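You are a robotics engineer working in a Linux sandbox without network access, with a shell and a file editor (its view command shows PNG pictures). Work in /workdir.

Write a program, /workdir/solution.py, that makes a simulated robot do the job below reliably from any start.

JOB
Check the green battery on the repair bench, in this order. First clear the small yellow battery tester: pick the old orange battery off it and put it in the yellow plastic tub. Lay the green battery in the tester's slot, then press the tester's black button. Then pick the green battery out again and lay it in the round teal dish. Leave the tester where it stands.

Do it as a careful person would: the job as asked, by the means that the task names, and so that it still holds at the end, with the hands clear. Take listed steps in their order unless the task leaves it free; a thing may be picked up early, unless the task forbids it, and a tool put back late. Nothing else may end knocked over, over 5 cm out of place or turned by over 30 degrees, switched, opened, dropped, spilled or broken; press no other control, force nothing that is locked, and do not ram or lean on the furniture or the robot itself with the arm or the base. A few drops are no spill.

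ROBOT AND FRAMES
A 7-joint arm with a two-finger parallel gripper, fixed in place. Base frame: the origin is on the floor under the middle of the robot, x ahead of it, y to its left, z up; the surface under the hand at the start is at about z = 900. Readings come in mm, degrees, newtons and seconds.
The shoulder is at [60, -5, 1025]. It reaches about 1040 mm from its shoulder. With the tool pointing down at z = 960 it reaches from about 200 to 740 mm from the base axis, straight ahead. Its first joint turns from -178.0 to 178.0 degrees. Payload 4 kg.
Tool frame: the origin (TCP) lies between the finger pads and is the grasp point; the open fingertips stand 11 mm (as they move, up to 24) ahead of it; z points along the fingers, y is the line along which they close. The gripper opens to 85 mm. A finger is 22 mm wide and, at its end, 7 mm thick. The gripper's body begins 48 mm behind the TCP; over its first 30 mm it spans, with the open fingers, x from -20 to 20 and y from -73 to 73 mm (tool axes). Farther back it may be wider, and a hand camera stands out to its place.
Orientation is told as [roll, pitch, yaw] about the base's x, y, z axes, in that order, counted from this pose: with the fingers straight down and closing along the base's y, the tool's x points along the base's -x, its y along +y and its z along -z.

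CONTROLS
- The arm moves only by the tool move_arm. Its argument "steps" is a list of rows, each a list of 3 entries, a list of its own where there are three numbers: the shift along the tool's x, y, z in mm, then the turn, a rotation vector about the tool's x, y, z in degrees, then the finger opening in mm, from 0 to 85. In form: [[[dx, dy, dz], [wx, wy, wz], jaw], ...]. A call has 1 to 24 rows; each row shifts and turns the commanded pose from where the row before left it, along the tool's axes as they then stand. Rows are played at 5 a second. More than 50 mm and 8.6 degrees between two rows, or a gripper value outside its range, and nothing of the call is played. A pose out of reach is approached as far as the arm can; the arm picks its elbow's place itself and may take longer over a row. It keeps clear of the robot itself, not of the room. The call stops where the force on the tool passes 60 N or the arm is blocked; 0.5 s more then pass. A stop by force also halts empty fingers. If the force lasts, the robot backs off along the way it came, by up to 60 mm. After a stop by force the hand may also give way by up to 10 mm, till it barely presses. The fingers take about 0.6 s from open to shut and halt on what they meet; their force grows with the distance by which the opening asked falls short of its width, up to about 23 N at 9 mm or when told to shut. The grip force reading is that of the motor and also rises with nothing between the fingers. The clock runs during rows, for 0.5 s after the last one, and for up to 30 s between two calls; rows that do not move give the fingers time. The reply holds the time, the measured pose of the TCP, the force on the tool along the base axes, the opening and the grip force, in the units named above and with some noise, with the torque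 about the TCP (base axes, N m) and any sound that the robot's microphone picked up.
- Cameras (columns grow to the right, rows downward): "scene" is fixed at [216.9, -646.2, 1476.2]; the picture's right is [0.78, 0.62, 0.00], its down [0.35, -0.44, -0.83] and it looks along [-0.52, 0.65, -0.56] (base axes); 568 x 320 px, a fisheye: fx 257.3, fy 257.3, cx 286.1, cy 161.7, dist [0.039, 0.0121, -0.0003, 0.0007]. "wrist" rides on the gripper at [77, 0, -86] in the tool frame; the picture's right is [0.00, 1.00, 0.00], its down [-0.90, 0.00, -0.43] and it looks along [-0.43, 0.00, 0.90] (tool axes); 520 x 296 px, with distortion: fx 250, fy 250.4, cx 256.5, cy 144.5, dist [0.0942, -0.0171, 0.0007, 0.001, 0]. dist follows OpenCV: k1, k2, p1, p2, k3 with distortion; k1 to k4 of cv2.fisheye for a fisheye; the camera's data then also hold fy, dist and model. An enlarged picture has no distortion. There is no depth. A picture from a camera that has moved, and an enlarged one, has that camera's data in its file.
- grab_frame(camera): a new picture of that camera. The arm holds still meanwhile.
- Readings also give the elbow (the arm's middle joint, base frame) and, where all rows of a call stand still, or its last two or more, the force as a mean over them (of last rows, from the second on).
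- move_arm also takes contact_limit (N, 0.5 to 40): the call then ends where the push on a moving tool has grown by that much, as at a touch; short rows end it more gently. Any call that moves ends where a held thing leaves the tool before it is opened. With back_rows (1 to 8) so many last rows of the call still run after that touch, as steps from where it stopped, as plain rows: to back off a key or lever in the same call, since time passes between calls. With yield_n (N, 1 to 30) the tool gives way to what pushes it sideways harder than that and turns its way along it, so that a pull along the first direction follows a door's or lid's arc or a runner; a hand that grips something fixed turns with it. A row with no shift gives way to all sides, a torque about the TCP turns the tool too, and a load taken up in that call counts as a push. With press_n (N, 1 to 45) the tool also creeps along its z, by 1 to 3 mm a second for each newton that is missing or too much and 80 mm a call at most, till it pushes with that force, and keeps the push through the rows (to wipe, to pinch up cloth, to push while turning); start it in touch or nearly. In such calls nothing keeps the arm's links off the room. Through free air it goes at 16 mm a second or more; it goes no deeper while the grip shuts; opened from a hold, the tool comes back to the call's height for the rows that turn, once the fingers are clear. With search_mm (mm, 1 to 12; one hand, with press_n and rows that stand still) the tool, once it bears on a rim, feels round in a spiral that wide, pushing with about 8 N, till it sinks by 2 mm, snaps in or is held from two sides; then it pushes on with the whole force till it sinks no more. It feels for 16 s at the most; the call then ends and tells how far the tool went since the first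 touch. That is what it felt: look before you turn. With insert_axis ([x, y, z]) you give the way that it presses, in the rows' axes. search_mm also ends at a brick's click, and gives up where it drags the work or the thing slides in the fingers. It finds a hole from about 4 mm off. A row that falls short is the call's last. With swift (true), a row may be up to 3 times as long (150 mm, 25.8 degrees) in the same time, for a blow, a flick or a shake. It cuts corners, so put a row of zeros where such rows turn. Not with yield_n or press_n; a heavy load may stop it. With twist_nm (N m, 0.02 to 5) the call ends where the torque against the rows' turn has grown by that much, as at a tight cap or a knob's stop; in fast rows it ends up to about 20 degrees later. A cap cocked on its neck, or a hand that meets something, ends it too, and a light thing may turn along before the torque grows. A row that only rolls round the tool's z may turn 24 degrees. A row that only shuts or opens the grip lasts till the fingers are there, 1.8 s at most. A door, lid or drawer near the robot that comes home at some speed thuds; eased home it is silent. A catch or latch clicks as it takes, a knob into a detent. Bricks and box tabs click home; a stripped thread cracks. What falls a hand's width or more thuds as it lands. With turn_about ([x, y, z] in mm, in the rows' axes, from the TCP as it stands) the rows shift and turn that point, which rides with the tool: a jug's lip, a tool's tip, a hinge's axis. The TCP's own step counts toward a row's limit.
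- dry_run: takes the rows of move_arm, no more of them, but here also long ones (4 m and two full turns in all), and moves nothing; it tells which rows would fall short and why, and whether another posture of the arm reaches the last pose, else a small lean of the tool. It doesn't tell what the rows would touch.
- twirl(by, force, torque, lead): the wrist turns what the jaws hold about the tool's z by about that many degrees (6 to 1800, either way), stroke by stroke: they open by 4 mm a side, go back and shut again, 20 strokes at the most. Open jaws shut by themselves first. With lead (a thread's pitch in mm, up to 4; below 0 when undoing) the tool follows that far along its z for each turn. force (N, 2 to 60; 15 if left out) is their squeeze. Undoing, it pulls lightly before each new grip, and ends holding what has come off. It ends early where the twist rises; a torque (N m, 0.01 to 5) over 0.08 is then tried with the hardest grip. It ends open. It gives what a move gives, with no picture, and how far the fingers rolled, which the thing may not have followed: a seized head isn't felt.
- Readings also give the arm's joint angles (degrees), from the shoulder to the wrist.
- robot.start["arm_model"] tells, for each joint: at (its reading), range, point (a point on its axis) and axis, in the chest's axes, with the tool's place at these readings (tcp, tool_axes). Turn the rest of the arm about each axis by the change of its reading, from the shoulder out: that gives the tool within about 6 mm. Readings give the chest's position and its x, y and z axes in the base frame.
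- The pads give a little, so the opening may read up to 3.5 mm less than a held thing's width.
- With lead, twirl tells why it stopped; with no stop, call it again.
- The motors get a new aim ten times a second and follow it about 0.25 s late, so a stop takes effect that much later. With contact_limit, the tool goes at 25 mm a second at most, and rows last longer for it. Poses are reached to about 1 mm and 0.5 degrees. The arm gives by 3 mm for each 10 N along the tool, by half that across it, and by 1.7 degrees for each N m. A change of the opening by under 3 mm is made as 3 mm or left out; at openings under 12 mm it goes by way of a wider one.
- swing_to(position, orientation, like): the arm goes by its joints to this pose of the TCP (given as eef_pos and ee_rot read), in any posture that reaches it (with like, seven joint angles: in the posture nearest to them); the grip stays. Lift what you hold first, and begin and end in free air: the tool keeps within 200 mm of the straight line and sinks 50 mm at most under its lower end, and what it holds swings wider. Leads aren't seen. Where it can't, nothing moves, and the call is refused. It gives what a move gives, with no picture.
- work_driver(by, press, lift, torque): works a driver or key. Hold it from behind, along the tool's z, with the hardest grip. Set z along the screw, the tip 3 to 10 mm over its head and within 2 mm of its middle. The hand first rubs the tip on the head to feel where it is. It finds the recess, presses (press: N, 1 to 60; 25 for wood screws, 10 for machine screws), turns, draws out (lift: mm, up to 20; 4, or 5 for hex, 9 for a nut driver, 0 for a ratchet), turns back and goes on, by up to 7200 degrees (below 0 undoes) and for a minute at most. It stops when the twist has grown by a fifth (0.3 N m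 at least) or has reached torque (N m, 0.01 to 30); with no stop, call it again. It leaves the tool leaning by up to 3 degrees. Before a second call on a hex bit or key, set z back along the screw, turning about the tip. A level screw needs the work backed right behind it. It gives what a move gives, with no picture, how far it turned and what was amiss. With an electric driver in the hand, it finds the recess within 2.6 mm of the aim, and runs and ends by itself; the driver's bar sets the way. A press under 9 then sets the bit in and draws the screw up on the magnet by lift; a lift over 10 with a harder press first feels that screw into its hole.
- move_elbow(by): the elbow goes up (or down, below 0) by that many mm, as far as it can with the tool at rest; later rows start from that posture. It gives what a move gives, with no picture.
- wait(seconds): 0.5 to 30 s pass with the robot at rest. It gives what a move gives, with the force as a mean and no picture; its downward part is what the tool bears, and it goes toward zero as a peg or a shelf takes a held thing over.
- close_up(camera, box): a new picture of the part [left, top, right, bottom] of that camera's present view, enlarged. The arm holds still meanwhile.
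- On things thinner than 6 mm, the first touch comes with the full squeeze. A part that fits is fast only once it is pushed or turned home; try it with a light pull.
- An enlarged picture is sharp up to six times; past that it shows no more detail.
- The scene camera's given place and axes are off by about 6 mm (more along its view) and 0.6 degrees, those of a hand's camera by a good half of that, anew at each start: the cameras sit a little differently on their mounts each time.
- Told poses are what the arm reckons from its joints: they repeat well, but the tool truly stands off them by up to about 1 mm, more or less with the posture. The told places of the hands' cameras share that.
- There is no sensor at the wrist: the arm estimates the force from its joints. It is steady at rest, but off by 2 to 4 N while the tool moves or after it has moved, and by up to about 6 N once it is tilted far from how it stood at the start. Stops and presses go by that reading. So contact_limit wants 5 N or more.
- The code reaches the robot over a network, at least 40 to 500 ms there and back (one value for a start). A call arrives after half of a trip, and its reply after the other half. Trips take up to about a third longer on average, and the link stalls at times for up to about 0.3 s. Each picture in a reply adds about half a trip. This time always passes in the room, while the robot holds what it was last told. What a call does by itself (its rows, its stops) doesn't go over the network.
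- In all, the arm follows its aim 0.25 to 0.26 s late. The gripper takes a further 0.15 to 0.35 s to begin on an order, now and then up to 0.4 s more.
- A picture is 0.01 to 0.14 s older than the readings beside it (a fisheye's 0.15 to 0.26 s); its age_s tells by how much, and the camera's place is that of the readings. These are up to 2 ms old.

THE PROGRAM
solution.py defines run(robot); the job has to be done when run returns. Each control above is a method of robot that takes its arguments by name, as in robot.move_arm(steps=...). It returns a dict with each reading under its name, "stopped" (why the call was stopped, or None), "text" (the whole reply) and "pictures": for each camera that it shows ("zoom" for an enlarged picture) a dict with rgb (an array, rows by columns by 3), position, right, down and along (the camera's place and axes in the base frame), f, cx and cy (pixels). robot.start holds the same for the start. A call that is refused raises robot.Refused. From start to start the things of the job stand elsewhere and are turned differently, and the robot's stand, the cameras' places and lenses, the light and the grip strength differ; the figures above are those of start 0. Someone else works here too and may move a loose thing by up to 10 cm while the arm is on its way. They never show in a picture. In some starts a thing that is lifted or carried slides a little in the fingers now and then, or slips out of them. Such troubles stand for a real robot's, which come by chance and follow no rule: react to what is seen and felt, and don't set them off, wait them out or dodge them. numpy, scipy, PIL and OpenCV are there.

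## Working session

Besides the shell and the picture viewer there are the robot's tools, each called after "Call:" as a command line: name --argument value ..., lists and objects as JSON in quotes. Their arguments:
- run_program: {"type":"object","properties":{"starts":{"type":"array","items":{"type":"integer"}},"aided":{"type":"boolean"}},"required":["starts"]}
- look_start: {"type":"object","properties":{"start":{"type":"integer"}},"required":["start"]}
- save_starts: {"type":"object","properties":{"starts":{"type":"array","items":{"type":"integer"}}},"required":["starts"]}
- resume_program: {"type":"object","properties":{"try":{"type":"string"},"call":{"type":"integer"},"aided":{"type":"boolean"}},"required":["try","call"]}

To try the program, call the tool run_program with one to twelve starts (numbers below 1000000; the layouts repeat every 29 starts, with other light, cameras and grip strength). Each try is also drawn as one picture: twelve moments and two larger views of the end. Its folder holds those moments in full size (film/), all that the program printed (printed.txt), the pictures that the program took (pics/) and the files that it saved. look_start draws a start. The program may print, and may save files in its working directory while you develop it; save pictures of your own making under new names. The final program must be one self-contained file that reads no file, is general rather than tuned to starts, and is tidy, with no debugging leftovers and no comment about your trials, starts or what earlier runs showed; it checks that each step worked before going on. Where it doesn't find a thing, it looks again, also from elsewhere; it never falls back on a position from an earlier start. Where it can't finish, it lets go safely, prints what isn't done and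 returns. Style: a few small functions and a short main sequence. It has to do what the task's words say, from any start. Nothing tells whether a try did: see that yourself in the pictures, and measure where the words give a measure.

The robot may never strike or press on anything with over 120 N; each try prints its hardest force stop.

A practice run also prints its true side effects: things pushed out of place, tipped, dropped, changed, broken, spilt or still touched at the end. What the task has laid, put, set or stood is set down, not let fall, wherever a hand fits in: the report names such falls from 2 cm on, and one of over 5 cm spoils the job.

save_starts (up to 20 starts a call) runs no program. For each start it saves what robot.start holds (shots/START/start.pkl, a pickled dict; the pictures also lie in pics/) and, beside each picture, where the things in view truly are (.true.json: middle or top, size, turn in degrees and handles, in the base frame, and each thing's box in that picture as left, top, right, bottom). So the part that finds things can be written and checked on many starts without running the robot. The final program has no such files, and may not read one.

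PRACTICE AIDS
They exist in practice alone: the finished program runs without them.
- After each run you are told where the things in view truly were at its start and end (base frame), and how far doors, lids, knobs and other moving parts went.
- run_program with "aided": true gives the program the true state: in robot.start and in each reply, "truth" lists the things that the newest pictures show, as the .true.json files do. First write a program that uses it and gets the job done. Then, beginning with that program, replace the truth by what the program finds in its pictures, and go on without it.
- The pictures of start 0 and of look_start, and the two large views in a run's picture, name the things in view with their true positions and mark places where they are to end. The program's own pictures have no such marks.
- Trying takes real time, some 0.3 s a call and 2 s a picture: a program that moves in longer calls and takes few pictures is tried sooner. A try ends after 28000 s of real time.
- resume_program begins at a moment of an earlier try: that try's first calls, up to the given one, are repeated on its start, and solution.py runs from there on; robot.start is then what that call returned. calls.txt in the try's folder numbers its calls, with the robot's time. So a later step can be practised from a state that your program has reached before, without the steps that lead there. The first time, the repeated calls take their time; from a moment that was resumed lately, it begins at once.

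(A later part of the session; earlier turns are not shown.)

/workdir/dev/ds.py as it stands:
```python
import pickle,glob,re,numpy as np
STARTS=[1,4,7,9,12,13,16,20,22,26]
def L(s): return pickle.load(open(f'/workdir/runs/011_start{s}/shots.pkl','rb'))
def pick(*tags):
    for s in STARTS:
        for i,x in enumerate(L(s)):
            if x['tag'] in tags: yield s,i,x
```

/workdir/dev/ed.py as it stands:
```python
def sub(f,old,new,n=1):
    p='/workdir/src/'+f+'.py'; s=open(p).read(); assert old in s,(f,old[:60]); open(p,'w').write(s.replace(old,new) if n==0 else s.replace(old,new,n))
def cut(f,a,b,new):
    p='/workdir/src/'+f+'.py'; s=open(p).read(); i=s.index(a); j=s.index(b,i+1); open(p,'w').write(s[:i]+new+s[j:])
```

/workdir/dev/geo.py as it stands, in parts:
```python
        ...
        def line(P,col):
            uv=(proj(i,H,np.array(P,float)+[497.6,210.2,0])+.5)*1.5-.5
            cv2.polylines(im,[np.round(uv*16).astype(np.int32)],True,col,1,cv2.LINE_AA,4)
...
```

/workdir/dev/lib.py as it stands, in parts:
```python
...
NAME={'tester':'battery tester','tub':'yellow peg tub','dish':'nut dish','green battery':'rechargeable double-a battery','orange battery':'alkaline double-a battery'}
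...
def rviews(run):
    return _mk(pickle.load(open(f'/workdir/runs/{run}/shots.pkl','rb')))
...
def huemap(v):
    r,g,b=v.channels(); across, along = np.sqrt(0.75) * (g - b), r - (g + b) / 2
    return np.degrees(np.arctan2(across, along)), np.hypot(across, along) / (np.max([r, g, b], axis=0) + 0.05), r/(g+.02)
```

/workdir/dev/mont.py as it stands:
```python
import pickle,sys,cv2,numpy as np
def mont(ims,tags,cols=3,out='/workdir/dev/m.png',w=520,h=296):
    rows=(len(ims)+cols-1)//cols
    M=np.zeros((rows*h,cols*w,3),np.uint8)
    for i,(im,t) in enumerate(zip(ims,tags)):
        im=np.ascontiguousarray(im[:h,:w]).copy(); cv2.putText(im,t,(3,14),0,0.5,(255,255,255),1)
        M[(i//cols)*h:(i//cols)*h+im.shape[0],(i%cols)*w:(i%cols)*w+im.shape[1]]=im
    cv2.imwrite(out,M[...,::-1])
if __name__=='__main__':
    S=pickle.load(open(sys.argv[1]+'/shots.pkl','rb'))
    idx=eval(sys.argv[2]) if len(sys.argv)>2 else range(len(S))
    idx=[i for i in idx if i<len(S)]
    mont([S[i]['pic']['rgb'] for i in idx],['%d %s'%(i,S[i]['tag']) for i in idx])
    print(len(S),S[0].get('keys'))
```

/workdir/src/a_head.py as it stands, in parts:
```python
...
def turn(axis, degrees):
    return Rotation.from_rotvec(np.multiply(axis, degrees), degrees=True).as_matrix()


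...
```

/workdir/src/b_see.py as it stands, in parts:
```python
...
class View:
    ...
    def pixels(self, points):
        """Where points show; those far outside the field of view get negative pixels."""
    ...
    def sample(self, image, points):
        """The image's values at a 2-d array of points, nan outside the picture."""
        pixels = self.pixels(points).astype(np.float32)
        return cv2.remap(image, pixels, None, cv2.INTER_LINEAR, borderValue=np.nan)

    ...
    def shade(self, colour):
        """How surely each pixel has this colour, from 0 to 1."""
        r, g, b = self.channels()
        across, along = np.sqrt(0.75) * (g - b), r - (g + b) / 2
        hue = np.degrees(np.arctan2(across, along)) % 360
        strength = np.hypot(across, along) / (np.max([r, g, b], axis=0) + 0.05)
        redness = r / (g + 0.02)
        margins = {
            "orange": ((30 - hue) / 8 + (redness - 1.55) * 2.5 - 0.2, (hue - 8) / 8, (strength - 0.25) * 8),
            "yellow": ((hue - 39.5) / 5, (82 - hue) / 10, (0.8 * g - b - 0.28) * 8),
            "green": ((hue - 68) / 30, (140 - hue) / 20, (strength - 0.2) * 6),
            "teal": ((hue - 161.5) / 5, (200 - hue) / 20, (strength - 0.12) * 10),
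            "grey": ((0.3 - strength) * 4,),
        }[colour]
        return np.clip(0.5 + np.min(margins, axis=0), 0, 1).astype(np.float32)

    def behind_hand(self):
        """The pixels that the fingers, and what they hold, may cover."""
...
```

View /workdir/dev/m.png

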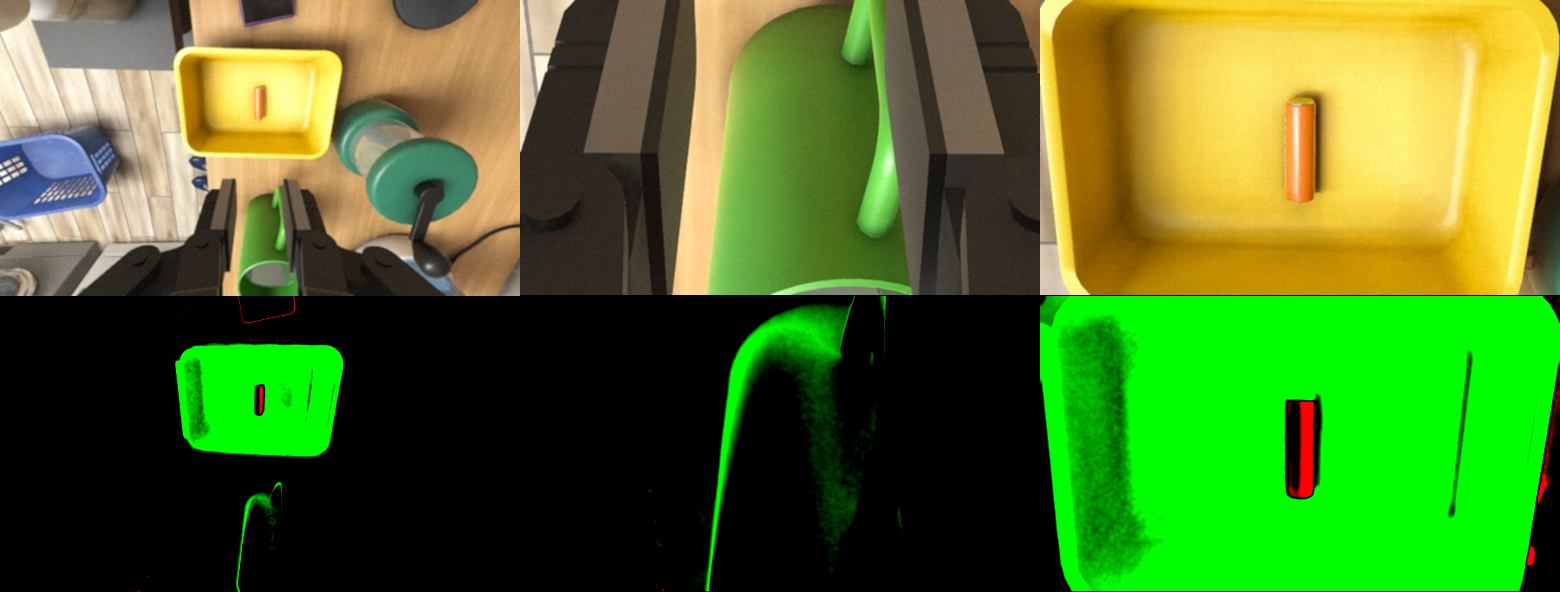

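```bash
cd /workdir/dev; python3 - <<'E'
from ed import *
sub('b_see','''        redness = r / (g + 0.02)
''','''        clipped = np.clip((cv2.GaussianBlur(self.rgb[..., 0], (0, 0), 0.7) - 232) / 16, 0, 1)
        redness = r / (g + 0.02) + 0.4 * clipped
''')
E
cat > t13.py <<'E'
from lib import *
import os
from multiprocessing import Pool
def one(run):
    cv2.setNumThreads(1); out=[]
    V=rviews(run)[:45]
    for i,v in enumerate(V):
        if v.optics.wood is None or v.opening<20: continue
        t=v.truth.get(NAME['orange battery']); m=v.shade('orange')>0.5
        if t:
            c=np.array(t['centre']); ax=turn(Z,t['yaw'])@X; side=np.cross(Z,ax)
            a,b=np.meshgrid(np.arange(-22,22.1),np.arange(-5,5.1)); P=c+a[...,None]*ax+b[...,None]*side
            px=v.pixels(P); hid=v.sample(v.behind_hand().astype(np.float32),P)
            cov=np.nanmean(v.sample(v.shade('orange'),P)) if not np.isnan(hid).any() and hid.max()==0 else np.nan
            a,b=np.meshgrid([-32,32],[-14,14]); Q=v.pixels(c+a[...,None]*ax+b[...,None]*side).reshape(-1,2)
            m=m&(cv2.fillConvexPoly(np.zeros(m.shape,np.uint8),cv2.convexHull(Q.astype(np.int32)),1)==0)
        else: cov=np.nan
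        m=cv2.morphologyEx(m.astype(np.uint8),cv2.MORPH_OPEN,np.ones((5,5)))
        out.append((run,i,cov,m.sum(),t['centre'][2] if t else 0))
    return out
runs=[os.path.basename(d) for p in ('015','022','025') for d in glob.glob('/workdir/runs/%s_*'%p)]
runs=[r for r in runs if r!='015_start5']
R=sum(Pool(2).map(one,runs),[])
for run in sorted(runs):
    A=np.array([r[2:] for r in R if r[0]==run],float)
    f=lambda a:'%.2f/%.2f'%(np.nanmin(a),np.nanmedian(a)) if np.isfinite(a).any() else '-'
    print(run,'deck',f(A[A[:,2]>920,0]),'tub',f(A[A[:,2]<920,0]),'false px max',int(A[:,1].max()),'n>200',int((A[:,1]>200).sum()))
E
python3 t13.py > /tmp/new.txt; sed -i 's/+ 0.4 \* clipped/+ 0.0 * clipped/' ../src/b_see.py; python3 t13.py > /tmp/old.txt; sed -i 's/+ 0.0 \* clipped/+ 0.4 * clipped/' ../src/b_see.py; paste <(cut -d' ' -f1,3,5,9,11 /tmp/old.txt) <(cut -d' ' -f3,5,9,11 /tmp/new.txt)
```

```text
015_start0 0.69/0.97 0.39/0.46 39 0	0.69/0.98 0.55/0.66 39 0
015_start11 0.82/0.98 0.46/0.50 0 0	0.91/0.99 0.62/0.69 0 0
015_start14 0.78/0.98 0.50/0.69 43 0	0.78/0.98 0.60/0.74 43 0
015_start15 0.66/0.89 0.64/0.73 0 0	0.66/0.89 0.77/0.83 0 0
015_start17 0.92/0.99 0.56/0.67 0 0	0.92/0.99 0.79/0.85 0 0
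015_start2 0.70/0.84 0.23/0.37 25 0	0.72/0.91 0.42/0.52 25 0
015_start3 0.92/0.99 0.57/0.99 40 0	0.92/0.99 0.83/0.99 40 0
015_start6 0.56/0.94 0.26/0.36 18 0	0.56/0.94 0.39/0.51 18 0
015_start8 0.75/0.80 0.15/0.24 197 0	0.77/0.91 0.35/0.46 197 0
022_start0 0.66/0.98 0.44/0.55 0 0	0.66/0.98 0.70/0.80 0 0
022_start15 0.65/0.98 0.59/0.64 0 0	0.65/0.98 0.75/0.83 0 0
022_start18 0.87/0.96 0.39/0.53 52 0	0.87/0.96 0.39/0.53 52 0
022_start19 0.80/0.91 0.35/0.48 0 0	0.81/0.96 0.55/0.65 0 0
022_start21 0.90/0.98 0.38/0.52 0 0	0.90/0.98 0.58/0.74 0 0
022_start23 0.56/0.88 0.35/0.42 0 0	0.56/0.89 0.35/0.43 0 0
022_start24 0.79/0.92 0.35/0.45 332 2	0.79/0.92 0.44/0.62 332 2
022_start6 0.54/0.94 0.26/0.36 0 0	0.54/0.94 0.45/0.62 0 0
025_start19 0.33/0.88 0.21/0.39 189 0	0.63/0.96 0.40/0.56 189 0
```

```bash
cd /workdir/dev; cat > t14.py <<'E'
from lib import *
import os
from multiprocessing import Pool
def one(run):
    cv2.setNumThreads(1); P_=[];N_=[]
    V=rviews(run)[:45]; rng=np.random.default_rng(0)
    for i,v in enumerate(V):
        t=v.truth.get(NAME['orange battery'])
        if v.optics.wood is None or v.opening<20 or not t: continue
        h,s,r=huemap(v); clipped=np.clip((cv2.GaussianBlur(v.rgb[...,0],(0,0),0.7)-232)/16,0,1)
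        F=np.dstack([h,r+0.4*clipped,s,np.full_like(h,t['centre'][2])]).astype(np.float32)
        c=np.array(t['centre']); ax=turn(Z,t['yaw'])@X; side=np.cross(Z,ax)
        a,b=np.meshgrid(np.arange(-22,22.1),np.arange(-5,5.1)); P=c+a[...,None]*ax+b[...,None]*side
        hid=v.sample(v.behind_hand().astype(np.float32),P)
        if not np.isnan(hid).any() and hid.max()==0: P_.append(v.sample(F,P).reshape(-1,4))
        a,b=np.meshgrid([-32,32],[-14,14]); Q=v.pixels(c+a[...,None]*ax+b[...,None]*side).reshape(-1,2)
        m=(cv2.fillConvexPoly(np.zeros(h.shape,np.uint8),cv2.convexHull(Q.astype(np.int32)),1)==0)&~v.behind_hand()&(s>0.25)&(h>5)&(h<50)&(v.rgb.max(2)>35)
        n=F[m]; N_.append(n[rng.random(len(n))<0.03])
    return np.vstack(P_),np.vstack(N_)
runs=[os.path.basename(d) for p in ('015','022','025') for d in glob.glob('/workdir/runs/%s_*'%p)]
runs=[r for r in runs if r!='015_start5']
R=Pool(2).map(one,runs); P=np.vstack([r[0] for r in R]); N=np.vstack([r[1] for r in R])
img=np.zeros((600,1500,3),np.float32)
for k,(lo,hi) in enumerate(((0.25,0.5),(0.5,0.7),(0.7,1.1))):
  for ch,A in ((0,P[P[:,3]<920]),(2,P[P[:,3]>920]),(1,N)):
    A=A[(A[:,2]>=lo)&(A[:,2]<hi)]
    H=np.histogram2d(A[:,1],A[:,0],bins=(150,125),range=((1,2.5),(5,55)))[0]
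    img[:,k*500:k*500+500,ch]=cv2.resize(np.log1p(H)/np.log1p(300),(500,600),interpolation=cv2.INTER_NEAREST)[::-1]
img=(img.clip(0,1)*255).astype(np.uint8).copy()
for k in range(3):
    pt=lambda h,r:(int(k*500+(h-5)*10),int(600-(r-1)*400))
    cv2.line(img,pt(15,1.55+(0.2-15/8)/2.5),pt(50,1.55+(0.2+20/8)/2.5),(255,255,255))
    for h in range(10,55,10): cv2.putText(img,str(h),(pt(h,1)[0]-8,595),0,0.4,(255,255,255))
    for r in (1.25,1.5,1.75,2,2.25): cv2.putText(img,str(r),pt(5,r),0,0.4,(255,255,255))
cv2.imwrite('m.png',img[...,::-1]); np.savez('/tmp/col.npz',P=P,N=N)
E
python3 t14.py
```

```text
(no output)
```

View /workdir/dev/m.png

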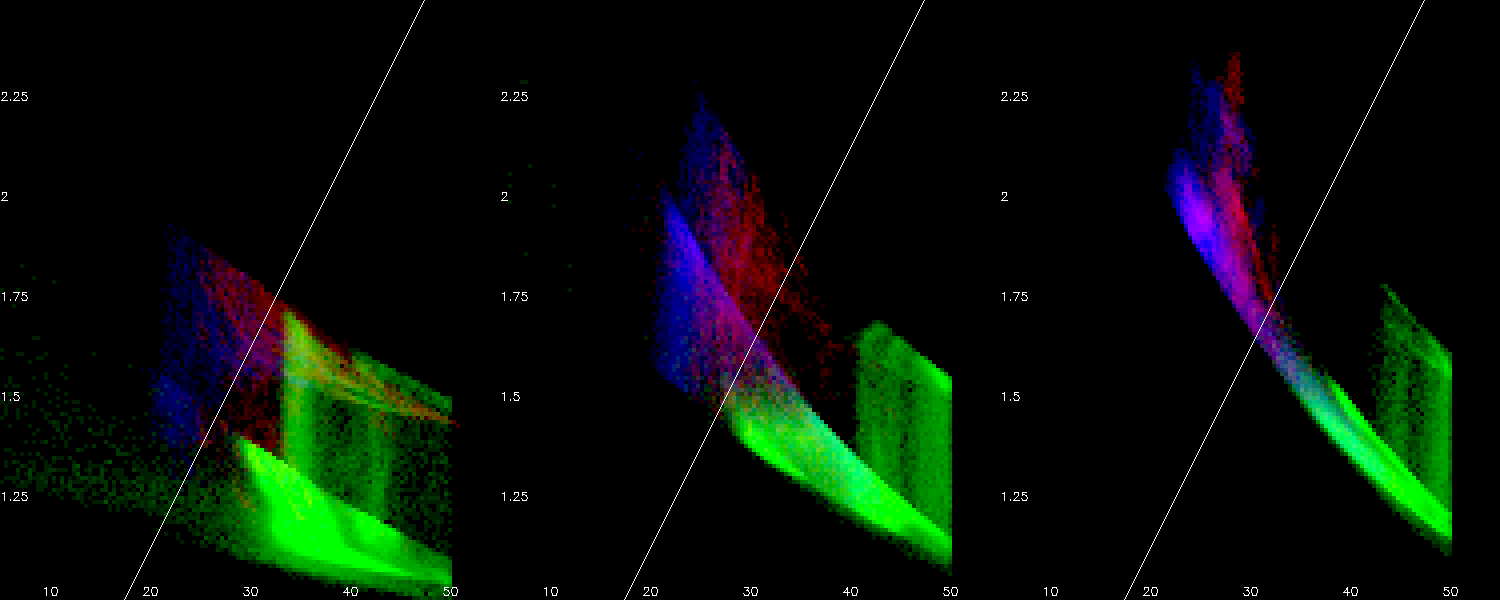

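```bash
cd /workdir; ls; wc -l src/*; cat dev/build.sh; cat src/a_head.py
```

```text
__pycache__
dev
pics
runs
shots
solution.py
src
start0
  138 src/a_head.py
  316 src/b_see.py
  146 src/c_arm.py
  426 src/d_job.py
   59 src/z_dev.py
 1085 total
cd /workdir; if [ "$1" = final ]; then cat src/[a-y]_*.py > solution.py; else cat src/[a-z]_*.py > solution.py; fi; python3 -m py_compile solution.py && wc -l solution.py
"""Check the green battery: clear the tester, try the battery in it, lay the battery in the dish.

Everything is found with the hand camera. Lengths are in mm, angles in degrees and places in the
base frame, unless told otherwise.
"""
from collections import namedtuple

import cv2
import numpy as np
from scipy.optimize import least_squares
from scipy.spatial.transform import Rotation

X, Y, Z = np.eye(3)
BENCH = 900.0
ATTEMPTS = 7

# The robot.
SHOULDER = np.array([60.0, -5.0, 1025.0])
WRIST_BACK = 310.0          # from the TCP back to the wrist
WRIST_REACH = 728.0         # from the shoulder to the wrist
FINGERTIP = 23.3            # ahead of the TCP when the fingers are nearly shut
FINGER_HALF_WIDTH = 11.0
GRIP_DEPTH = 18.4           # of a held battery's middle, ahead of the TCP
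JAW_OPEN = 24.0
EASY_YAW = -90.0            # the hand's turn wherever the work asks for no other

# Heights of the TCP.
SURVEY_Z = BENCH + 300      # over everything on the bench
HOVER_Z = BENCH + 100       # over the tub's rim
CARRY_Z = BENCH + 84        # over the tester and the dish

# Places from which the bench is searched. That high up, the hand keeps in front of the shelf.
STATIONS = [np.array([x, y, SURVEY_Z]) for x, y in
            ((330, 300), (330, 520), (330, -40), (330, 140), (260, 640), (380, 420), (300, -200))]

# A battery.
RADIUS = 7.15
HALF_LENGTH = 25.25
HALF_SLEEVE = 24.2
NUB_CONTRAST = 0.27         # an end that looks more uneven than this is the plus end

# The tester, from the middle of its slot: x away from the button, y towards the minus end.
DECK = BENCH + 22
WALL_TOP = BENCH + 32
SEAT = np.array([0.0, 0.0, BENCH + 32])
PLUS_CONTACT = np.array([0.0, -24.7, BENCH + 32])
SPRING = np.array([0.0, 27.0, BENCH + 35])
BODY = np.array([-30.0, 0.0, DECK])
BUTTON = np.array([-66.6, 0.0, BENCH + 28.0])
BUTTON_TOP = BENCH + 29
LAMPS = np.array([[-27.2, y, DECK + 1.6] for y in (30.0, 17.0, 6.0, -5.0, -16.0)])
LABELS = np.array([[0.0, y, DECK + 1.6] for y in (35.5, -35.5)])

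# The grip along a seated battery, from its plus end to the back of the spring.
SPAN = 53.5
SPAN_MIDDLE = np.array([0.0, 3.2, 0.0])
SPAN_DROP = 7.6             # how far the hand sinks for it, from a touch on the battery's top

# What a thing looks like from above: its colour, the height, half sizes and corner radius of its
# outline, the width of the band around it that has another colour, and the grain of the search.
Look = namedtuple("Look", "name colour z half corner band step")
TESTER = Look("tester", "yellow", DECK - 6, (55, 42), 8, 30, 3.0)
TUB = Look("tub", "yellow", BENCH + 60, (98, 68), 22, 35, 3.0)
DISH = Look("dish", "teal", BENCH + 20, (69, 69), 69, 25, 2.0)
GREEN = Look("green battery", "green", BENCH + 10, (23, 6), 2, 20, 1.5)
ORANGE = Look("orange battery", "orange", DECK + 4, (23, 6), 2, 20, 1.5)
KNOB = Look("button", "grey", BUTTON[2], (11.5, 11.5), 11.5, 7, 0.5)
WOOD = np.array([1.29, 1.0, 0.61])      # the bench's colour in white light

Hit = namedtuple("Hit", "place yaw score")
Cell = namedtuple("Cell", "centre axis")


class Setback(Exception):
    """Something did not work; the step starts over with a fresh look."""


def require(condition, trouble):
    if not condition:
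        raise Setback(trouble)


def is_battery(look):
    return look.half == GREEN.half


# ---------------------------------------------------------------- geometry

def turn(axis, degrees):
    return Rotation.from_rotvec(np.multiply(axis, degrees), degrees=True).as_matrix()


def upright(yaw):
    """Tool axes with the fingers straight down; the camera then stands towards yaw + 180."""
    return turn(Z, yaw) @ np.diag([-1.0, 1.0, -1.0])


def heading(vector):
    return np.degrees(np.arctan2(vector[1], vector[0]))


def wrapped(degrees):
    return (degrees + 180) % 360 - 180


def at_height(place, z):
    return np.array([place[0], place[1], z])


def apart(a, b):
    return np.hypot(a[0] - b[0], a[1] - b[1])


def on_tester(tester, points):
    """Base-frame places of points that are given on the tester, whose pose is (x, y, yaw)."""
    return points @ turn(Z, tester[2]).T + [tester[0], tester[1], 0]


def from_tester(tester, point):
    return (point - [tester[0], tester[1], 0]) @ turn(Z, tester[2])


def swung(place, axes, pivot, rotation):
    """A tool pose after a rotation about a pivot."""
    return pivot + rotation @ (place - pivot), rotation @ axes


def wrist_angle(place, yaw):
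    """The last joint's angle with the upright tool at this place and yaw."""
    return wrapped(180 - heading(place - SHOULDER) + yaw)


def grid(centre, reach, step):
    """A level square of points around centre; x runs along its columns and y along its rows."""
    ticks = np.arange(-round(reach / step), round(reach / step) + 1) * step
    x, y = np.meshgrid(ticks, ticks)
    return np.dstack([x, y, 0 * x]) + centre
```

```bash
cd /workdir; cat src/b_see.py
```

```text
# ---------------------------------------------------------------- pictures

def told_pose(picture):
    return np.array(picture["position"], float), np.array([picture[k] for k in ("right", "down", "along")]).T


class Optics:
    """What is learnt about the hand camera during a run."""

    def __init__(self, picture, hand, axes):
        told, told_axes = told_pose(picture)
        self.seat = (told - hand) @ axes        # its told place and axes in the tool frame
        self.seat_axes = axes.T @ told_axes
        self.mount = np.zeros(6)                # its true shift and turn from there, in its own axes
        self.wood = None                        # the bench's colour, against which all colours are judged


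class View:
    """One picture, with its geometry and the pose of the hand that it was taken from."""

    def __init__(self, picture, optics, opening):
        self.optics, self.opening = optics, opening
        self.rgb = picture["rgb"].astype(np.float32)
        self.told, self.told_axes = told_pose(picture)
        self.axes = self.told_axes @ optics.seat_axes.T
        self.hand = self.told - self.axes @ optics.seat
        self.focal = np.array([picture["f"], picture.get("fy", picture["f"])])
        self.middle = np.array([picture["cx"], picture["cy"]])
        self.lens = np.array(picture.get("dist", np.zeros(5)), float)

    def camera(self):
        mount = self.optics.mount
        return self.told + self.told_axes @ mount[:3], self.told_axes @ turn(mount[3:], 1)

    def pixels(self, points):
        """Where points show; those far outside the field of view get negative pixels."""
        place, axes = self.camera()
        local = (points - place) @ axes
        flat = local[..., :2] / np.maximum(local[..., 2:], 1e-3)
        r2 = np.sum(flat ** 2, axis=-1, keepdims=True)
        k1, k2, p1, p2, k3 = self.lens
        shear = np.array([p2, p1])
        bent = flat * (1 + r2 * (k1 + r2 * (k2 + r2 * k3)) + 2 * flat @ shear[:, None]) + r2 * shear
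        return np.where(r2 < 2.2, bent * self.focal + self.middle, -99)

    def sample(self, image, points):
        """The image's values at a 2-d array of points, nan outside the picture."""
        pixels = self.pixels(points).astype(np.float32)
        return cv2.remap(image, pixels, None, cv2.INTER_LINEAR, borderValue=np.nan)

    def box_around(self, point, half):
        """The part of the picture that shows half mm around a point, which is given in the tool frame."""
        size = np.array(self.rgb.shape[1::-1])
        reach = size * min(half * self.focal[1] / np.linalg.norm(point - self.optics.seat) / size[1], 0.5)
        middle = np.clip(self.pixels(self.hand + self.axes @ point), reach, size - reach)
        return np.r_[middle - reach, middle + reach].round().astype(int).tolist()

    def bench_colour(self):
        """The commonest colour on the bench beyond the hand."""
        colours = self.sample(self.rgb, grid(at_height(self.hand + 130 * X, BENCH), 130, 4.0)).reshape(-1, 3)
        colours = colours[colours.sum(axis=1) > 30]
        for _ in range(2):
            tints = colours / colours.sum(axis=1, keepdims=True)
            oddness = np.linalg.norm(tints - np.median(tints, axis=0), axis=1)
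            colours = colours[oddness <= np.percentile(oddness, 70)]
        return np.median(colours, axis=0)

    def channels(self):
        """Red, green and blue as they would be in white light."""
        smooth = cv2.GaussianBlur(self.rgb, (0, 0), 0.7 if self.lens.any() else 1.2)
        return cv2.split((smooth / self.optics.wood * WOOD).astype(np.float32))

    def yellowness(self):
        _, g, b = self.channels()
        return g - b

    def shade(self, colour):
        """How surely each pixel has this colour, from 0 to 1."""
        r, g, b = self.channels()
        across, along = np.sqrt(0.75) * (g - b), r - (g + b) / 2
        hue = np.degrees(np.arctan2(across, along)) % 360
        strength = np.hypot(across, along) / (np.max([r, g, b], axis=0) + 0.05)
        clipped = np.clip((cv2.GaussianBlur(self.rgb[..., 0], (0, 0), 0.7) - 232) / 16, 0, 1)
        redness = r / (g + 0.02) + 0.4 * clipped
        margins = {
            "orange": ((30 - hue) / 8 + (redness - 1.55) * 2.5 - 0.2, (hue - 8) / 8, (strength - 0.25) * 8),
            "yellow": ((hue - 39.5) / 5, (82 - hue) / 10, (0.8 * g - b - 0.28) * 8),
            "green": ((hue - 68) / 30, (140 - hue) / 20, (strength - 0.2) * 6),
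            "teal": ((hue - 161.5) / 5, (200 - hue) / 20, (strength - 0.12) * 10),
            "grey": ((0.3 - strength) * 4,),
        }[colour]
        return np.clip(0.5 + np.min(margins, axis=0), 0, 1).astype(np.float32)

    def behind_hand(self):
        """The pixels that the fingers, and what they hold, may cover."""
        side = self.opening / 2
        corners = np.array([[x, s * (side + w), z] for s in (-1, 1) for x, w, z in
                            ((16, 12, 28), (16, 26, -15), (-5, 45, -45), (-40, 30, 0))])
        outline = cv2.convexHull(self.pixels(self.hand + corners @ self.axes.T).astype(np.int32))
        return cv2.fillConvexPoly(np.zeros(self.rgb.shape[:2], np.uint8), outline, 1) > 0


def filled(shade):
    """The shade with its patches made whole and convex, in spite of print, lamps and glare."""
    patches = cv2.morphologyEx((shade > 0.5).astype(np.uint8), cv2.MORPH_OPEN, np.ones((3, 3)))
    solid = np.zeros_like(shade)
    for outline in cv2.findContours(patches, cv2.RETR_EXTERNAL, cv2.CHAIN_APPROX_SIMPLE)[0]:
        cv2.fillConvexPoly(solid, cv2.convexHull(outline), 1.0)
    return np.maximum(shade, cv2.erode(solid, np.ones((3, 3))))


def bridged(shade, span):
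    """The shade without gaps narrower than span, such as highlights and print leave on a battery."""
    size = int(span) // 2 * 2 + 1
    return cv2.morphologyEx(shade, cv2.MORPH_CLOSE, cv2.getStructuringElement(cv2.MORPH_ELLIPSE, (size, size)))


def edge_distance(look, points):
    """How far points, given in a thing's own axes, lie outside its outline; negative inside it."""
    beyond = np.abs(points[..., :2]) - look.half + look.corner
    return np.linalg.norm(beyond.clip(0), axis=-1) + beyond.max(axis=-1).clip(max=0) - look.corner


def stencils(look, yaw):
    """Averaging weights over a thing's outline and over the band around it."""
    distance = edge_distance(look, grid(np.zeros(3), np.hypot(*look.half) + look.band, look.step) @ turn(Z, yaw))
    inside = (distance <= 0).astype(np.float32)
    around = ((distance > 0.2 * look.band) & (distance < look.band)).astype(np.float32)
    return inside / inside.sum(), around / around.sum()


def locate(view, look, near, within):
    """The best match of a thing's outline around a place; a whole, clean one scores 1."""
    shade = view.shade(look.colour)
    scale = view.focal[0] / (view.told[2] - look.z)
    if look.half[1] > 2 * RADIUS:
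        shade = filled(shade)
    elif is_battery(look):
        shade = bridged(shade, 6 * scale)
    _, labels, sizes, _ = cv2.connectedComponentsWithStats((shade > 0.5).astype(np.uint8))
    shade[sizes[labels, cv2.CC_STAT_AREA] > 16 * np.prod(look.half) * scale ** 2] = 0
    evidence = np.where(view.behind_hand() & (shade < 0.5), 0, 2 * shade - 1).astype(np.float32)
    points = grid(at_height(near, look.z), within + np.hypot(*look.half) + look.band, look.step)
    plan = view.sample(evidence, points)
    spill = np.nan_to_num(3 * plan.clip(0), nan=0.3)
    best = Hit(near, 0.0, -1.0)
    for yaw in np.arange(0, 180, 180 if look.corner == look.half[0] else 5):
        inside, around = stencils(look, yaw)
        scores = (cv2.matchTemplate(np.nan_to_num(plan), inside, cv2.TM_CCORR)
                  - cv2.matchTemplate(spill, around, cv2.TM_CCORR))
        if scores.max() > best.score:
            rows, columns = np.nonzero(scores > scores.max() - 0.004)
            middle = np.argmin(np.hypot(rows - rows.mean(), columns - columns.mean()))
            edge = len(inside) // 2
            best = Hit(points[rows[middle] + edge, columns[middle] + edge], yaw, scores.max())
    return best


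# ---------------------------------------------------------------- the tester

def spot(view, image, guess, radius):
    """The pixel in the middle of a round dark spot near guess, or None where there is no clean one."""
    points = grid(guess, radius + 3.2, radius / 20)
    patch = view.sample(image, points)
    offsets = np.linalg.norm(points - guess, axis=-1)
    if np.isnan(patch).any():
        return None
    dark, light = np.median(patch[offsets < radius / 2]), np.median(patch[offsets > radius + 1])
    blots = filled((patch < (dark + light) / 2).astype(np.float32)).astype(np.uint8)
    labels = cv2.connectedComponents(blots, connectivity=4)[1]
    blot = points[(labels == labels[len(labels) // 2, len(labels) // 2]) & (blots > 0)]
    if dark > light / 2 or not 0.65 < len(blot) / (400 * np.pi) < 1.35:
        return None
    narrow, wide = np.sqrt(np.linalg.eigvalsh(np.cov(blot[:, :2].T)))
    return view.pixels(blot.mean(axis=0)) if wide < 1.16 * narrow else None


def guess_tester(view, near):
    """A rough pose of the tester: its button, and the turn about it that fits lamps and labels."""
    knob = locate(view, KNOB, near, 70)
    if knob.score < 0.15:
        return None
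    poses = [np.r_[(knob.place - turn(Z, yaw) @ BUTTON)[:2], yaw] for yaw in np.arange(-180, 180.0)]
    marks, bare = (np.nan_to_num(view.sample(view.yellowness(), np.array([on_tester(p, points) for p in poses])))
                   for points in (np.vstack([LAMPS, LABELS]), np.vstack([LAMPS - 5.5 * Y, LAMPS + 7 * X])))
    return poses[np.argmax(bare.mean(axis=1) - marks.mean(axis=1))]


def tester_marks(view, pose):
    """The button and the lamps that show near their places, as (view, place on the tester, pixel)."""
    marks = [(view, BUTTON, spot(view, 1 - view.shade("grey"), on_tester(pose, BUTTON), 12.0))]
    marks += [(view, lamp, spot(view, view.yellowness(), on_tester(pose, lamp), 3.3)) for lamp in LAMPS]
    return [mark for mark in marks if mark[2] is not None]


def misfit(pose, marks):
    """By how many mm each mark was seen off its place on a tester that stands at pose."""
    errors = []
    for view, point, pixel in marks:
        place = on_tester(pose, point)
        errors.append((view.pixels(place) - pixel) / view.focal * np.linalg.norm(place - view.told))
    return np.concatenate(errors)


def fit_tester(view, near):
    """The tester's pose (x, y, yaw) from one picture, or None."""
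    pose = guess_tester(view, near)
    marks = [] if pose is None else tester_marks(view, pose)
    if len(marks) < 4:
        return None
    fit = least_squares(misfit, pose, args=(marks,), loss="soft_l1", f_scale=0.2)
    return fit.x if np.percentile(np.abs(fit.fun), 80) < 0.6 else None


def fit_mount(optics, views, near):
    """Corrects the camera's mount until all pictures of the tester agree; tells whether they do."""
    def errors(values):
        optics.mount = values[3:]
        return np.r_[misfit(values[:3], marks), 0.1 * values[3:] / [4, 4, 4, 0.4, 0.4, 0.4]]

    guesses = [(view, guess_tester(view, near)) for view in views]
    guesses = [(view, pose) for view, pose in guesses if pose is not None]
    for _ in range(2):
        marks = [mark for view, pose in guesses for mark in tester_marks(view, pose)]
        if len(marks) < 3 * len(views):
            break
        fit = least_squares(errors, np.r_[guesses[0][1], optics.mount], loss="soft_l1", f_scale=0.2)
        guesses = [(view, fit.x[:3]) for view in views]
    else:
        if np.percentile(np.abs(errors(fit.x)), 90) < 0.5:
            return True
    optics.mount = np.zeros(6)
    return False


# ---------------------------------------------------------------- a battery

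def rays_near(view, colour, cell):
    """Sight lines to a patch around a battery, with how much of its colour each one met."""
    eye = view.camera()[0]
    sight = (cell.centre - eye) / np.linalg.norm(cell.centre - eye)
    side = np.cross(sight, cell.axis)
    along, across = np.meshgrid(np.arange(-40, 40, 0.6), np.arange(-15, 15, 0.5))
    points = cell.centre + along[..., None] * cell.axis + across[..., None] * side / np.linalg.norm(side)
    seen = view.sample(view.shade(colour), points)
    seen = np.maximum(seen, bridged(np.nan_to_num(seen), 11))
    rays = points[~np.isnan(seen)] - eye
    return eye, rays / np.linalg.norm(rays, axis=1, keepdims=True), seen[~np.isnan(seen)]


def sleeve_cover(cell, radius, eye, rays, blur):
    """How far each sight line is covered by the battery's coloured sleeve, from 0 to 1."""
    start = eye - cell.centre
    climb = rays @ cell.axis
    spread = 1 - climb ** 2
    flat_start = start - (start @ cell.axis) * cell.axis
    nearest = -(rays @ flat_start) / spread
    miss = np.sqrt(np.maximum(flat_start @ flat_start - nearest ** 2 * spread, 1e-6))
    entry = nearest - np.sqrt((np.maximum(radius ** 2 - miss ** 2, 0) + 0.5) / spread)
    along = start @ cell.axis + entry * climb
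    return (1 + np.tanh((radius - miss) / blur)) * (1 + np.tanh((HALF_SLEEVE - np.abs(along)) / blur)) / 4


def fit_cell(views, colour, build, values, leeway):
    """Fits a battery, made by build(values), to pictures. Gives it with the share that agrees."""
    first = np.r_[values, RADIUS]
    leeway = np.r_[leeway, 0.2]
    values = first
    for blur in (2.0, 0.8, 0.45):
        sights = [rays_near(view, colour, build(values[:-1])) for view in views]

        def errors(trial):
            gaps = [sleeve_cover(build(trial[:-1]), trial[-1], eye, rays, blur) - seen
                    for eye, rays, seen in sights]
            return np.concatenate(gaps + [(trial - first) / leeway])

        values = least_squares(errors, values, x_scale=1.0, max_nfev=25, ftol=1e-4).x
    cell, shares = build(values[:-1]), []
    for eye, rays, seen in sights:
        cover = sleeve_cover(cell, values[-1], eye, rays, blur)
        shares.append(np.minimum(cover, seen).sum() / max(np.maximum(cover, seen).sum(), 1500))
    return cell, min(shares)


def fit_lying(views, look, hits):
    """A battery at rest, from two pictures and where it was located in each."""
    def build(v):
        return Cell(v[:3], turn(Z, v[3]) @ turn(Y, v[4]) @ X)

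    def gaps(centre):
        seen = [(view.pixels(centre) - view.pixels(hit.place)) / view.focal for view, hit in zip(views, hits)]
        return np.concatenate(seen) * 100

    centre = least_squares(gaps, hits[-1].place, bounds=(hits[-1].place - 40, hits[-1].place + 40)).x
    return fit_cell(views, look.colour, build, np.r_[centre, hits[-1].yaw, 0], [20, 20, 20, 20, 2])


def fit_held(view, look, hold):
    """A battery between the pads, from one picture; hold and the result are in the tool frame."""
    def build(v):
        return Cell(view.hand + view.axes @ (hold.centre + v[:3]), view.axes @ turn(Y, v[3]) @ hold.axis)

    cell, share = fit_cell([view], look.colour, build, np.zeros(4), [10, 1, 1, 2])
    return Cell((cell.centre - view.hand) @ view.axes, cell.axis @ view.axes), share


def end_contrast(view, cell):
    """How uneven the end that faces the camera looks: the minus end is plain, the plus end has a nub."""
    outward = cell.axis * np.sign((view.told - cell.centre) @ cell.axis)
    side = np.cross(Z, outward) / np.linalg.norm(np.cross(Z, outward))
    across, down = np.meshgrid(np.arange(-2.4, 2.5, 0.3), np.arange(-2, 4, 0.3))
    points = cell.centre + 24.6 * outward + across[..., None] * side + down[..., None] * np.cross(outward, side)
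    face = np.nan_to_num(view.sample(cv2.GaussianBlur(view.rgb, (0, 0), 1.2), points))
    low, high = np.percentile(face, [7, 93], axis=(0, 1))
    return ((high - low).max() + 0.1) / (high.max() + 0.1)
```

```bash
cd /workdir; cat src/c_arm.py; cat src/z_dev.py
```

```text
# ---------------------------------------------------------------- the arm

class Arm:
    """The robot's controls in base-frame terms, and what has been seen so far in this run."""

    def __init__(self, robot):
        self.robot = robot
        self.places = {}        # where each thing was last seen
        self.tester = None      # its pose (x, y, yaw)
        self.shelf = np.inf     # the x that the wrist stays short of, for the shelf over the tester
        self.holding = None     # the look of the battery in the fingers
        self.source = None      # the hand's place and yaw where it took that battery
        self.dropped = None     # the look of a battery that has slipped out of the fingers
        self.clicked = False
        self.jaw = 85.0
        self.read(robot.start)
        self.aim, self.aim_axes = self.place, self.axes
        self.optics = Optics(robot.start["pictures"]["wrist"], self.place, self.axes)
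        self.full_view = View(robot.start["pictures"]["wrist"], self.optics, self.opening)

    def read(self, reply):
        self.place = np.array(reply["eef_pos"], float)
        self.axes = Rotation.from_euler("xyz", reply["ee_rot"], degrees=True).as_matrix() @ upright(0)
        self.opening = reply["opening"]
        self.squeeze = reply["gripper_force"]
        self.joints = reply["joint angles"]
        self.clicked = self.clicked or "click" in reply["text"]

    def yaw(self):
        return heading(self.axes[:, 1]) - 90

    def adopt_pose(self, share=1.0):
        """Draws the pose that the next rows count from towards the measured one."""
        spin = Rotation.from_matrix(self.aim_axes.T @ self.axes).as_rotvec(degrees=True)
        self.aim = self.aim + share * (self.place - self.aim)
        self.aim_axes = self.aim_axes @ turn(spin, share)

    def follow(self, poses, step=45.0, rest=1, **options):
        """Moves through poses, each (place, axes), in rows of at most step. True if a touch ended it."""
        rows = []
        for place, axes in poses:
            shift = place - self.aim
            spin = Rotation.from_matrix(self.aim_axes.T @ axes).as_rotvec(degrees=True)
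            count = int(max(np.linalg.norm(shift) / step, np.linalg.norm(spin) / 8)) + 1
            for _ in range(count):
                rows.append([(shift @ self.aim_axes / count).tolist(), (spin / count).tolist(), self.jaw])
                self.aim_axes = self.aim_axes @ turn(spin, 1 / count)
            self.aim = place
        rows += [[[0, 0, 0], [0, 0, 0], self.jaw]] * rest
        for first in range(0, len(rows), 24):
            reply = self.robot.move_arm(steps=rows[first:first + 24], **options)
            self.read(reply)
            if reply["stopped"] or "out of reach" in reply["text"]:
                self.adopt_pose()
            lost = "left the tool" in (reply["stopped"] or "")
            if self.holding and (lost or self.opening < 9):
                self.dropped, self.holding = self.holding, None
                self.places[self.dropped.name] = self.place
                raise Setback(f"the {self.dropped.name} slipped out of the fingers")
            if reply["stopped"]:
                require(lost or "contact_limit" in options, f"the arm was {reply['stopped']}")
                return True
        return False

    def shift(self, by, step=45.0):
        self.follow([(self.aim + by, self.aim_axes)], step)

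    def fingers(self, opening):
        """Opens or shuts the fingers, and waits until they are there or grip something."""
        self.jaw = float(opening)
        for _ in range(4):
            self.follow([], rest=3)
            if abs(self.opening - opening) < 3.5 or (self.opening > opening and self.squeeze > 10):
                return

    def feel_to(self, place, axes, force=7.0, step=1.5):
        """Moves slowly to a pose, or until the hand really bears on something. True if it does."""
        for _ in range(5):
            before = self.place
            if not self.follow([(place, axes)], step, contact_limit=force):
                return False
            if before[2] - self.place[2] < 1.0:
                break
        return True

    def touch_down(self, z, force=7.0):
        return self.feel_to(at_height(self.aim, z), self.aim_axes, force)

    def in_reach(self, place, axes, pivot):
        """The pose, leant back about pivot as far as it takes to reach it and keep off the shelf."""
        back = turn(Z, heading(pivot - SHOULDER)) @ -Y
        for lean in range(35):
            leant = swung(place, axes, pivot, turn(back, lean))
            wrist = leant[0] - WRIST_BACK * leant[1][:, 2]
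            if np.linalg.norm(wrist - SHOULDER) < WRIST_REACH and wrist[0] < self.shelf:
                break
        return leant

    def travel(self, place, yaw, pivot=None):
        """Goes through free air: up first, and turning the way that the wrist has room for."""
        start, start_yaw = self.place, self.yaw()
        wrist = self.joints[6] + wrapped(wrist_angle(start, start_yaw) - self.joints[6])
        sweep = wrist_angle(place, yaw) - wrist + heading(place - SHOULDER) - heading(start - SHOULDER)
        route = []
        if start[2] < min(place[2], HOVER_Z) - 3:
            start = at_height(start, min(place[2], HOVER_Z))
            route.append(self.in_reach(start, self.axes, start))
        legs = int(abs(sweep) / 64) + 1
        for share in np.arange(1, legs) / legs:
            between = start + share * (place - start)
            route.append(self.in_reach(between, upright(start_yaw + share * sweep), between))
        self.follow(route + [self.in_reach(place, upright(yaw), place if pivot is None else pivot)], rest=3)
        if np.linalg.norm(self.place - self.aim) > 1:
            self.follow([], rest=4)
        self.adopt_pose(0.3 if np.linalg.norm(self.place - self.aim) < 2 else 1.0)

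    def settle(self, place, axes):
        """Goes to a pose nearby, and makes sure that the hand is there."""
        self.follow([(place, axes)], 15.0, rest=3)
        if np.linalg.norm(self.place - place) > 1:
            self.adopt_pose(0.7)
            self.follow([(place, axes)], rest=2)
        require(np.linalg.norm(self.place - place) < 2.5, "the arm can't get to the place")

    def unwind(self):
        """Swings to the first station, into the posture with the elbow up."""
        place = STATIONS[0]
        posture = [heading(place - SHOULDER), 10, 0, 80, 0, 90, wrist_angle(place, EASY_YAW)]
        self.read(self.robot.swing_to(position=place.tolist(), orientation=[0, 0, EASY_YAW],
                                      like=[float(angle) for angle in posture]))
        self.aim, self.aim_axes = place, upright(EASY_YAW)

    def view(self, centre=None, half=None):
        """A picture from the hand camera: all of it, or enlarged to half mm around a place."""
        if centre is None:
            picture = self.robot.grab_frame(camera="wrist")["pictures"]["wrist"]
        else:
            box = self.full_view.box_around((centre - self.place) @ self.axes, half)
            picture = self.robot.close_up(camera="wrist", box=box)["pictures"]["zoom"]
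        return View(picture, self.optics, self.opening)

    def hover(self, target, yaw, z=HOVER_Z, side=0.0):
        """Goes to where the camera has a clear view of target."""
        self.travel(at_height(target, z) + upright(yaw) @ [-15, side, 0], yaw, target)



# ---- development hooks (never part of the final program)
import pickle, traceback
np.set_printoptions(precision=2, suppress=True, linewidth=220)
_LOG = open('log.txt', 'w'); _TRUTH = {}; _VIEWS = []; _DEPTH = [0]
def _log(*a): print(*a, file=_LOG, flush=True)
def _short(x):
    if isinstance(x, Look): return x.name
    if isinstance(x, Arm) or isinstance(x, Optics): return ''
    if isinstance(x, View): return 'v%d' % getattr(x, 'n', -1)
    if isinstance(x, (tuple, list)): return '(' + ' '.join(_short(i) for i in x) + ')'
    if isinstance(x, (float, np.floating)): return '%.3g' % x if abs(x) < 10 else '%.1f' % x
    return str(x)
def _truth():
    out = []
    for k, n in (('G', 'rechargeable double-a battery'), ('O', 'alkaline double-a battery'), ('T', 'battery tester')):
        if n in _TRUTH: t = _TRUTH[n]; out.append('%s%s y%d t%s' % (k, [int(c) for c in t['centre']], t['yaw'], t['tilt']))
    return ' '.join(out).replace(', ', ',')
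def _wrap(name):
    f = globals()[name]
    def g(*a, **k):
        if name in _HEAD: _log('>', name)
        r = f(*a, **k)
        _log('=', name, _short([x for x in a if isinstance(x, (Look, View))]), '->', _short(r), '|', _truth() if name in _TR else '')
        return r
    globals()[name] = g
_HEAD = ('get_ready', 'clear_tester', 'load_tester', 'press_button', 'unload_tester', 'lever_up', 'draw_clear', 'insert', 'push_home', 'set_down', 'recover', 'pick', 'carry_over')
_TR = ('fit_lying', 'fit_tester', 'fit_held')
for _n in _HEAD + _TR + ('locate', 'fit_mount', 'end_contrast', 'room_in'): _wrap(_n)
_view = Arm.view
def _v(self, *a):
    v = _view(self, *a); v.n = len(_VIEWS)
    _VIEWS.append(dict(pic=self.robot.pic, p=v.hand, R=v.axes, opening=v.opening, mount=self.optics.mount.copy(), wood=self.optics.wood, seat=(self.optics.seat, self.optics.seat_axes), truth=dict(self.robot.now), tag='v%d' % v.n))
    return v
Arm.view = _v
class _Spy:
    def __init__(s, r): s.r = r; s.start = r.start; s.Refused = r.Refused; s.n = 0; s.now = {}
    def __getattr__(s, name):
        def call(**k):
            rep = getattr(s.r, name)(**k); s.n += 1
            s.now = {t['name']: t for t in rep.get('truth') or []}; _TRUTH.update(s.now)
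            if rep.get('pictures'): s.pic = list(rep['pictures'].values())[0]
            if 'eef_pos' in rep:
                extra = [l[:70] for l in rep['text'].split('\n') if 'reach' in l or 'heard' in l]
                _log('  #%d' % s.n, name[:4], len(k.get('steps', [])), k.get('contact_limit', ''), rep['eef_pos'], rep['ee_rot'], 'F', rep['contact_force'], 'o', rep['opening'], 'g%.0f' % rep['gripper_force'], 'J', [int(j) for j in rep['joint angles']], 't%.0f' % rep['time_s'], (rep['stopped'] or '')[:60], *extra)
            return rep
        return call
_run = run
def run(robot):
    global print
    import builtins
    try: _run(_Spy(robot))
    except Exception: traceback.print_exc(); _log(traceback.format_exc())
    finally: pickle.dump(_VIEWS, open('shots.pkl', 'wb'))
_req = require
def require(c, t):
    if not c: _log('!!', t)
    _req(c, t)
```

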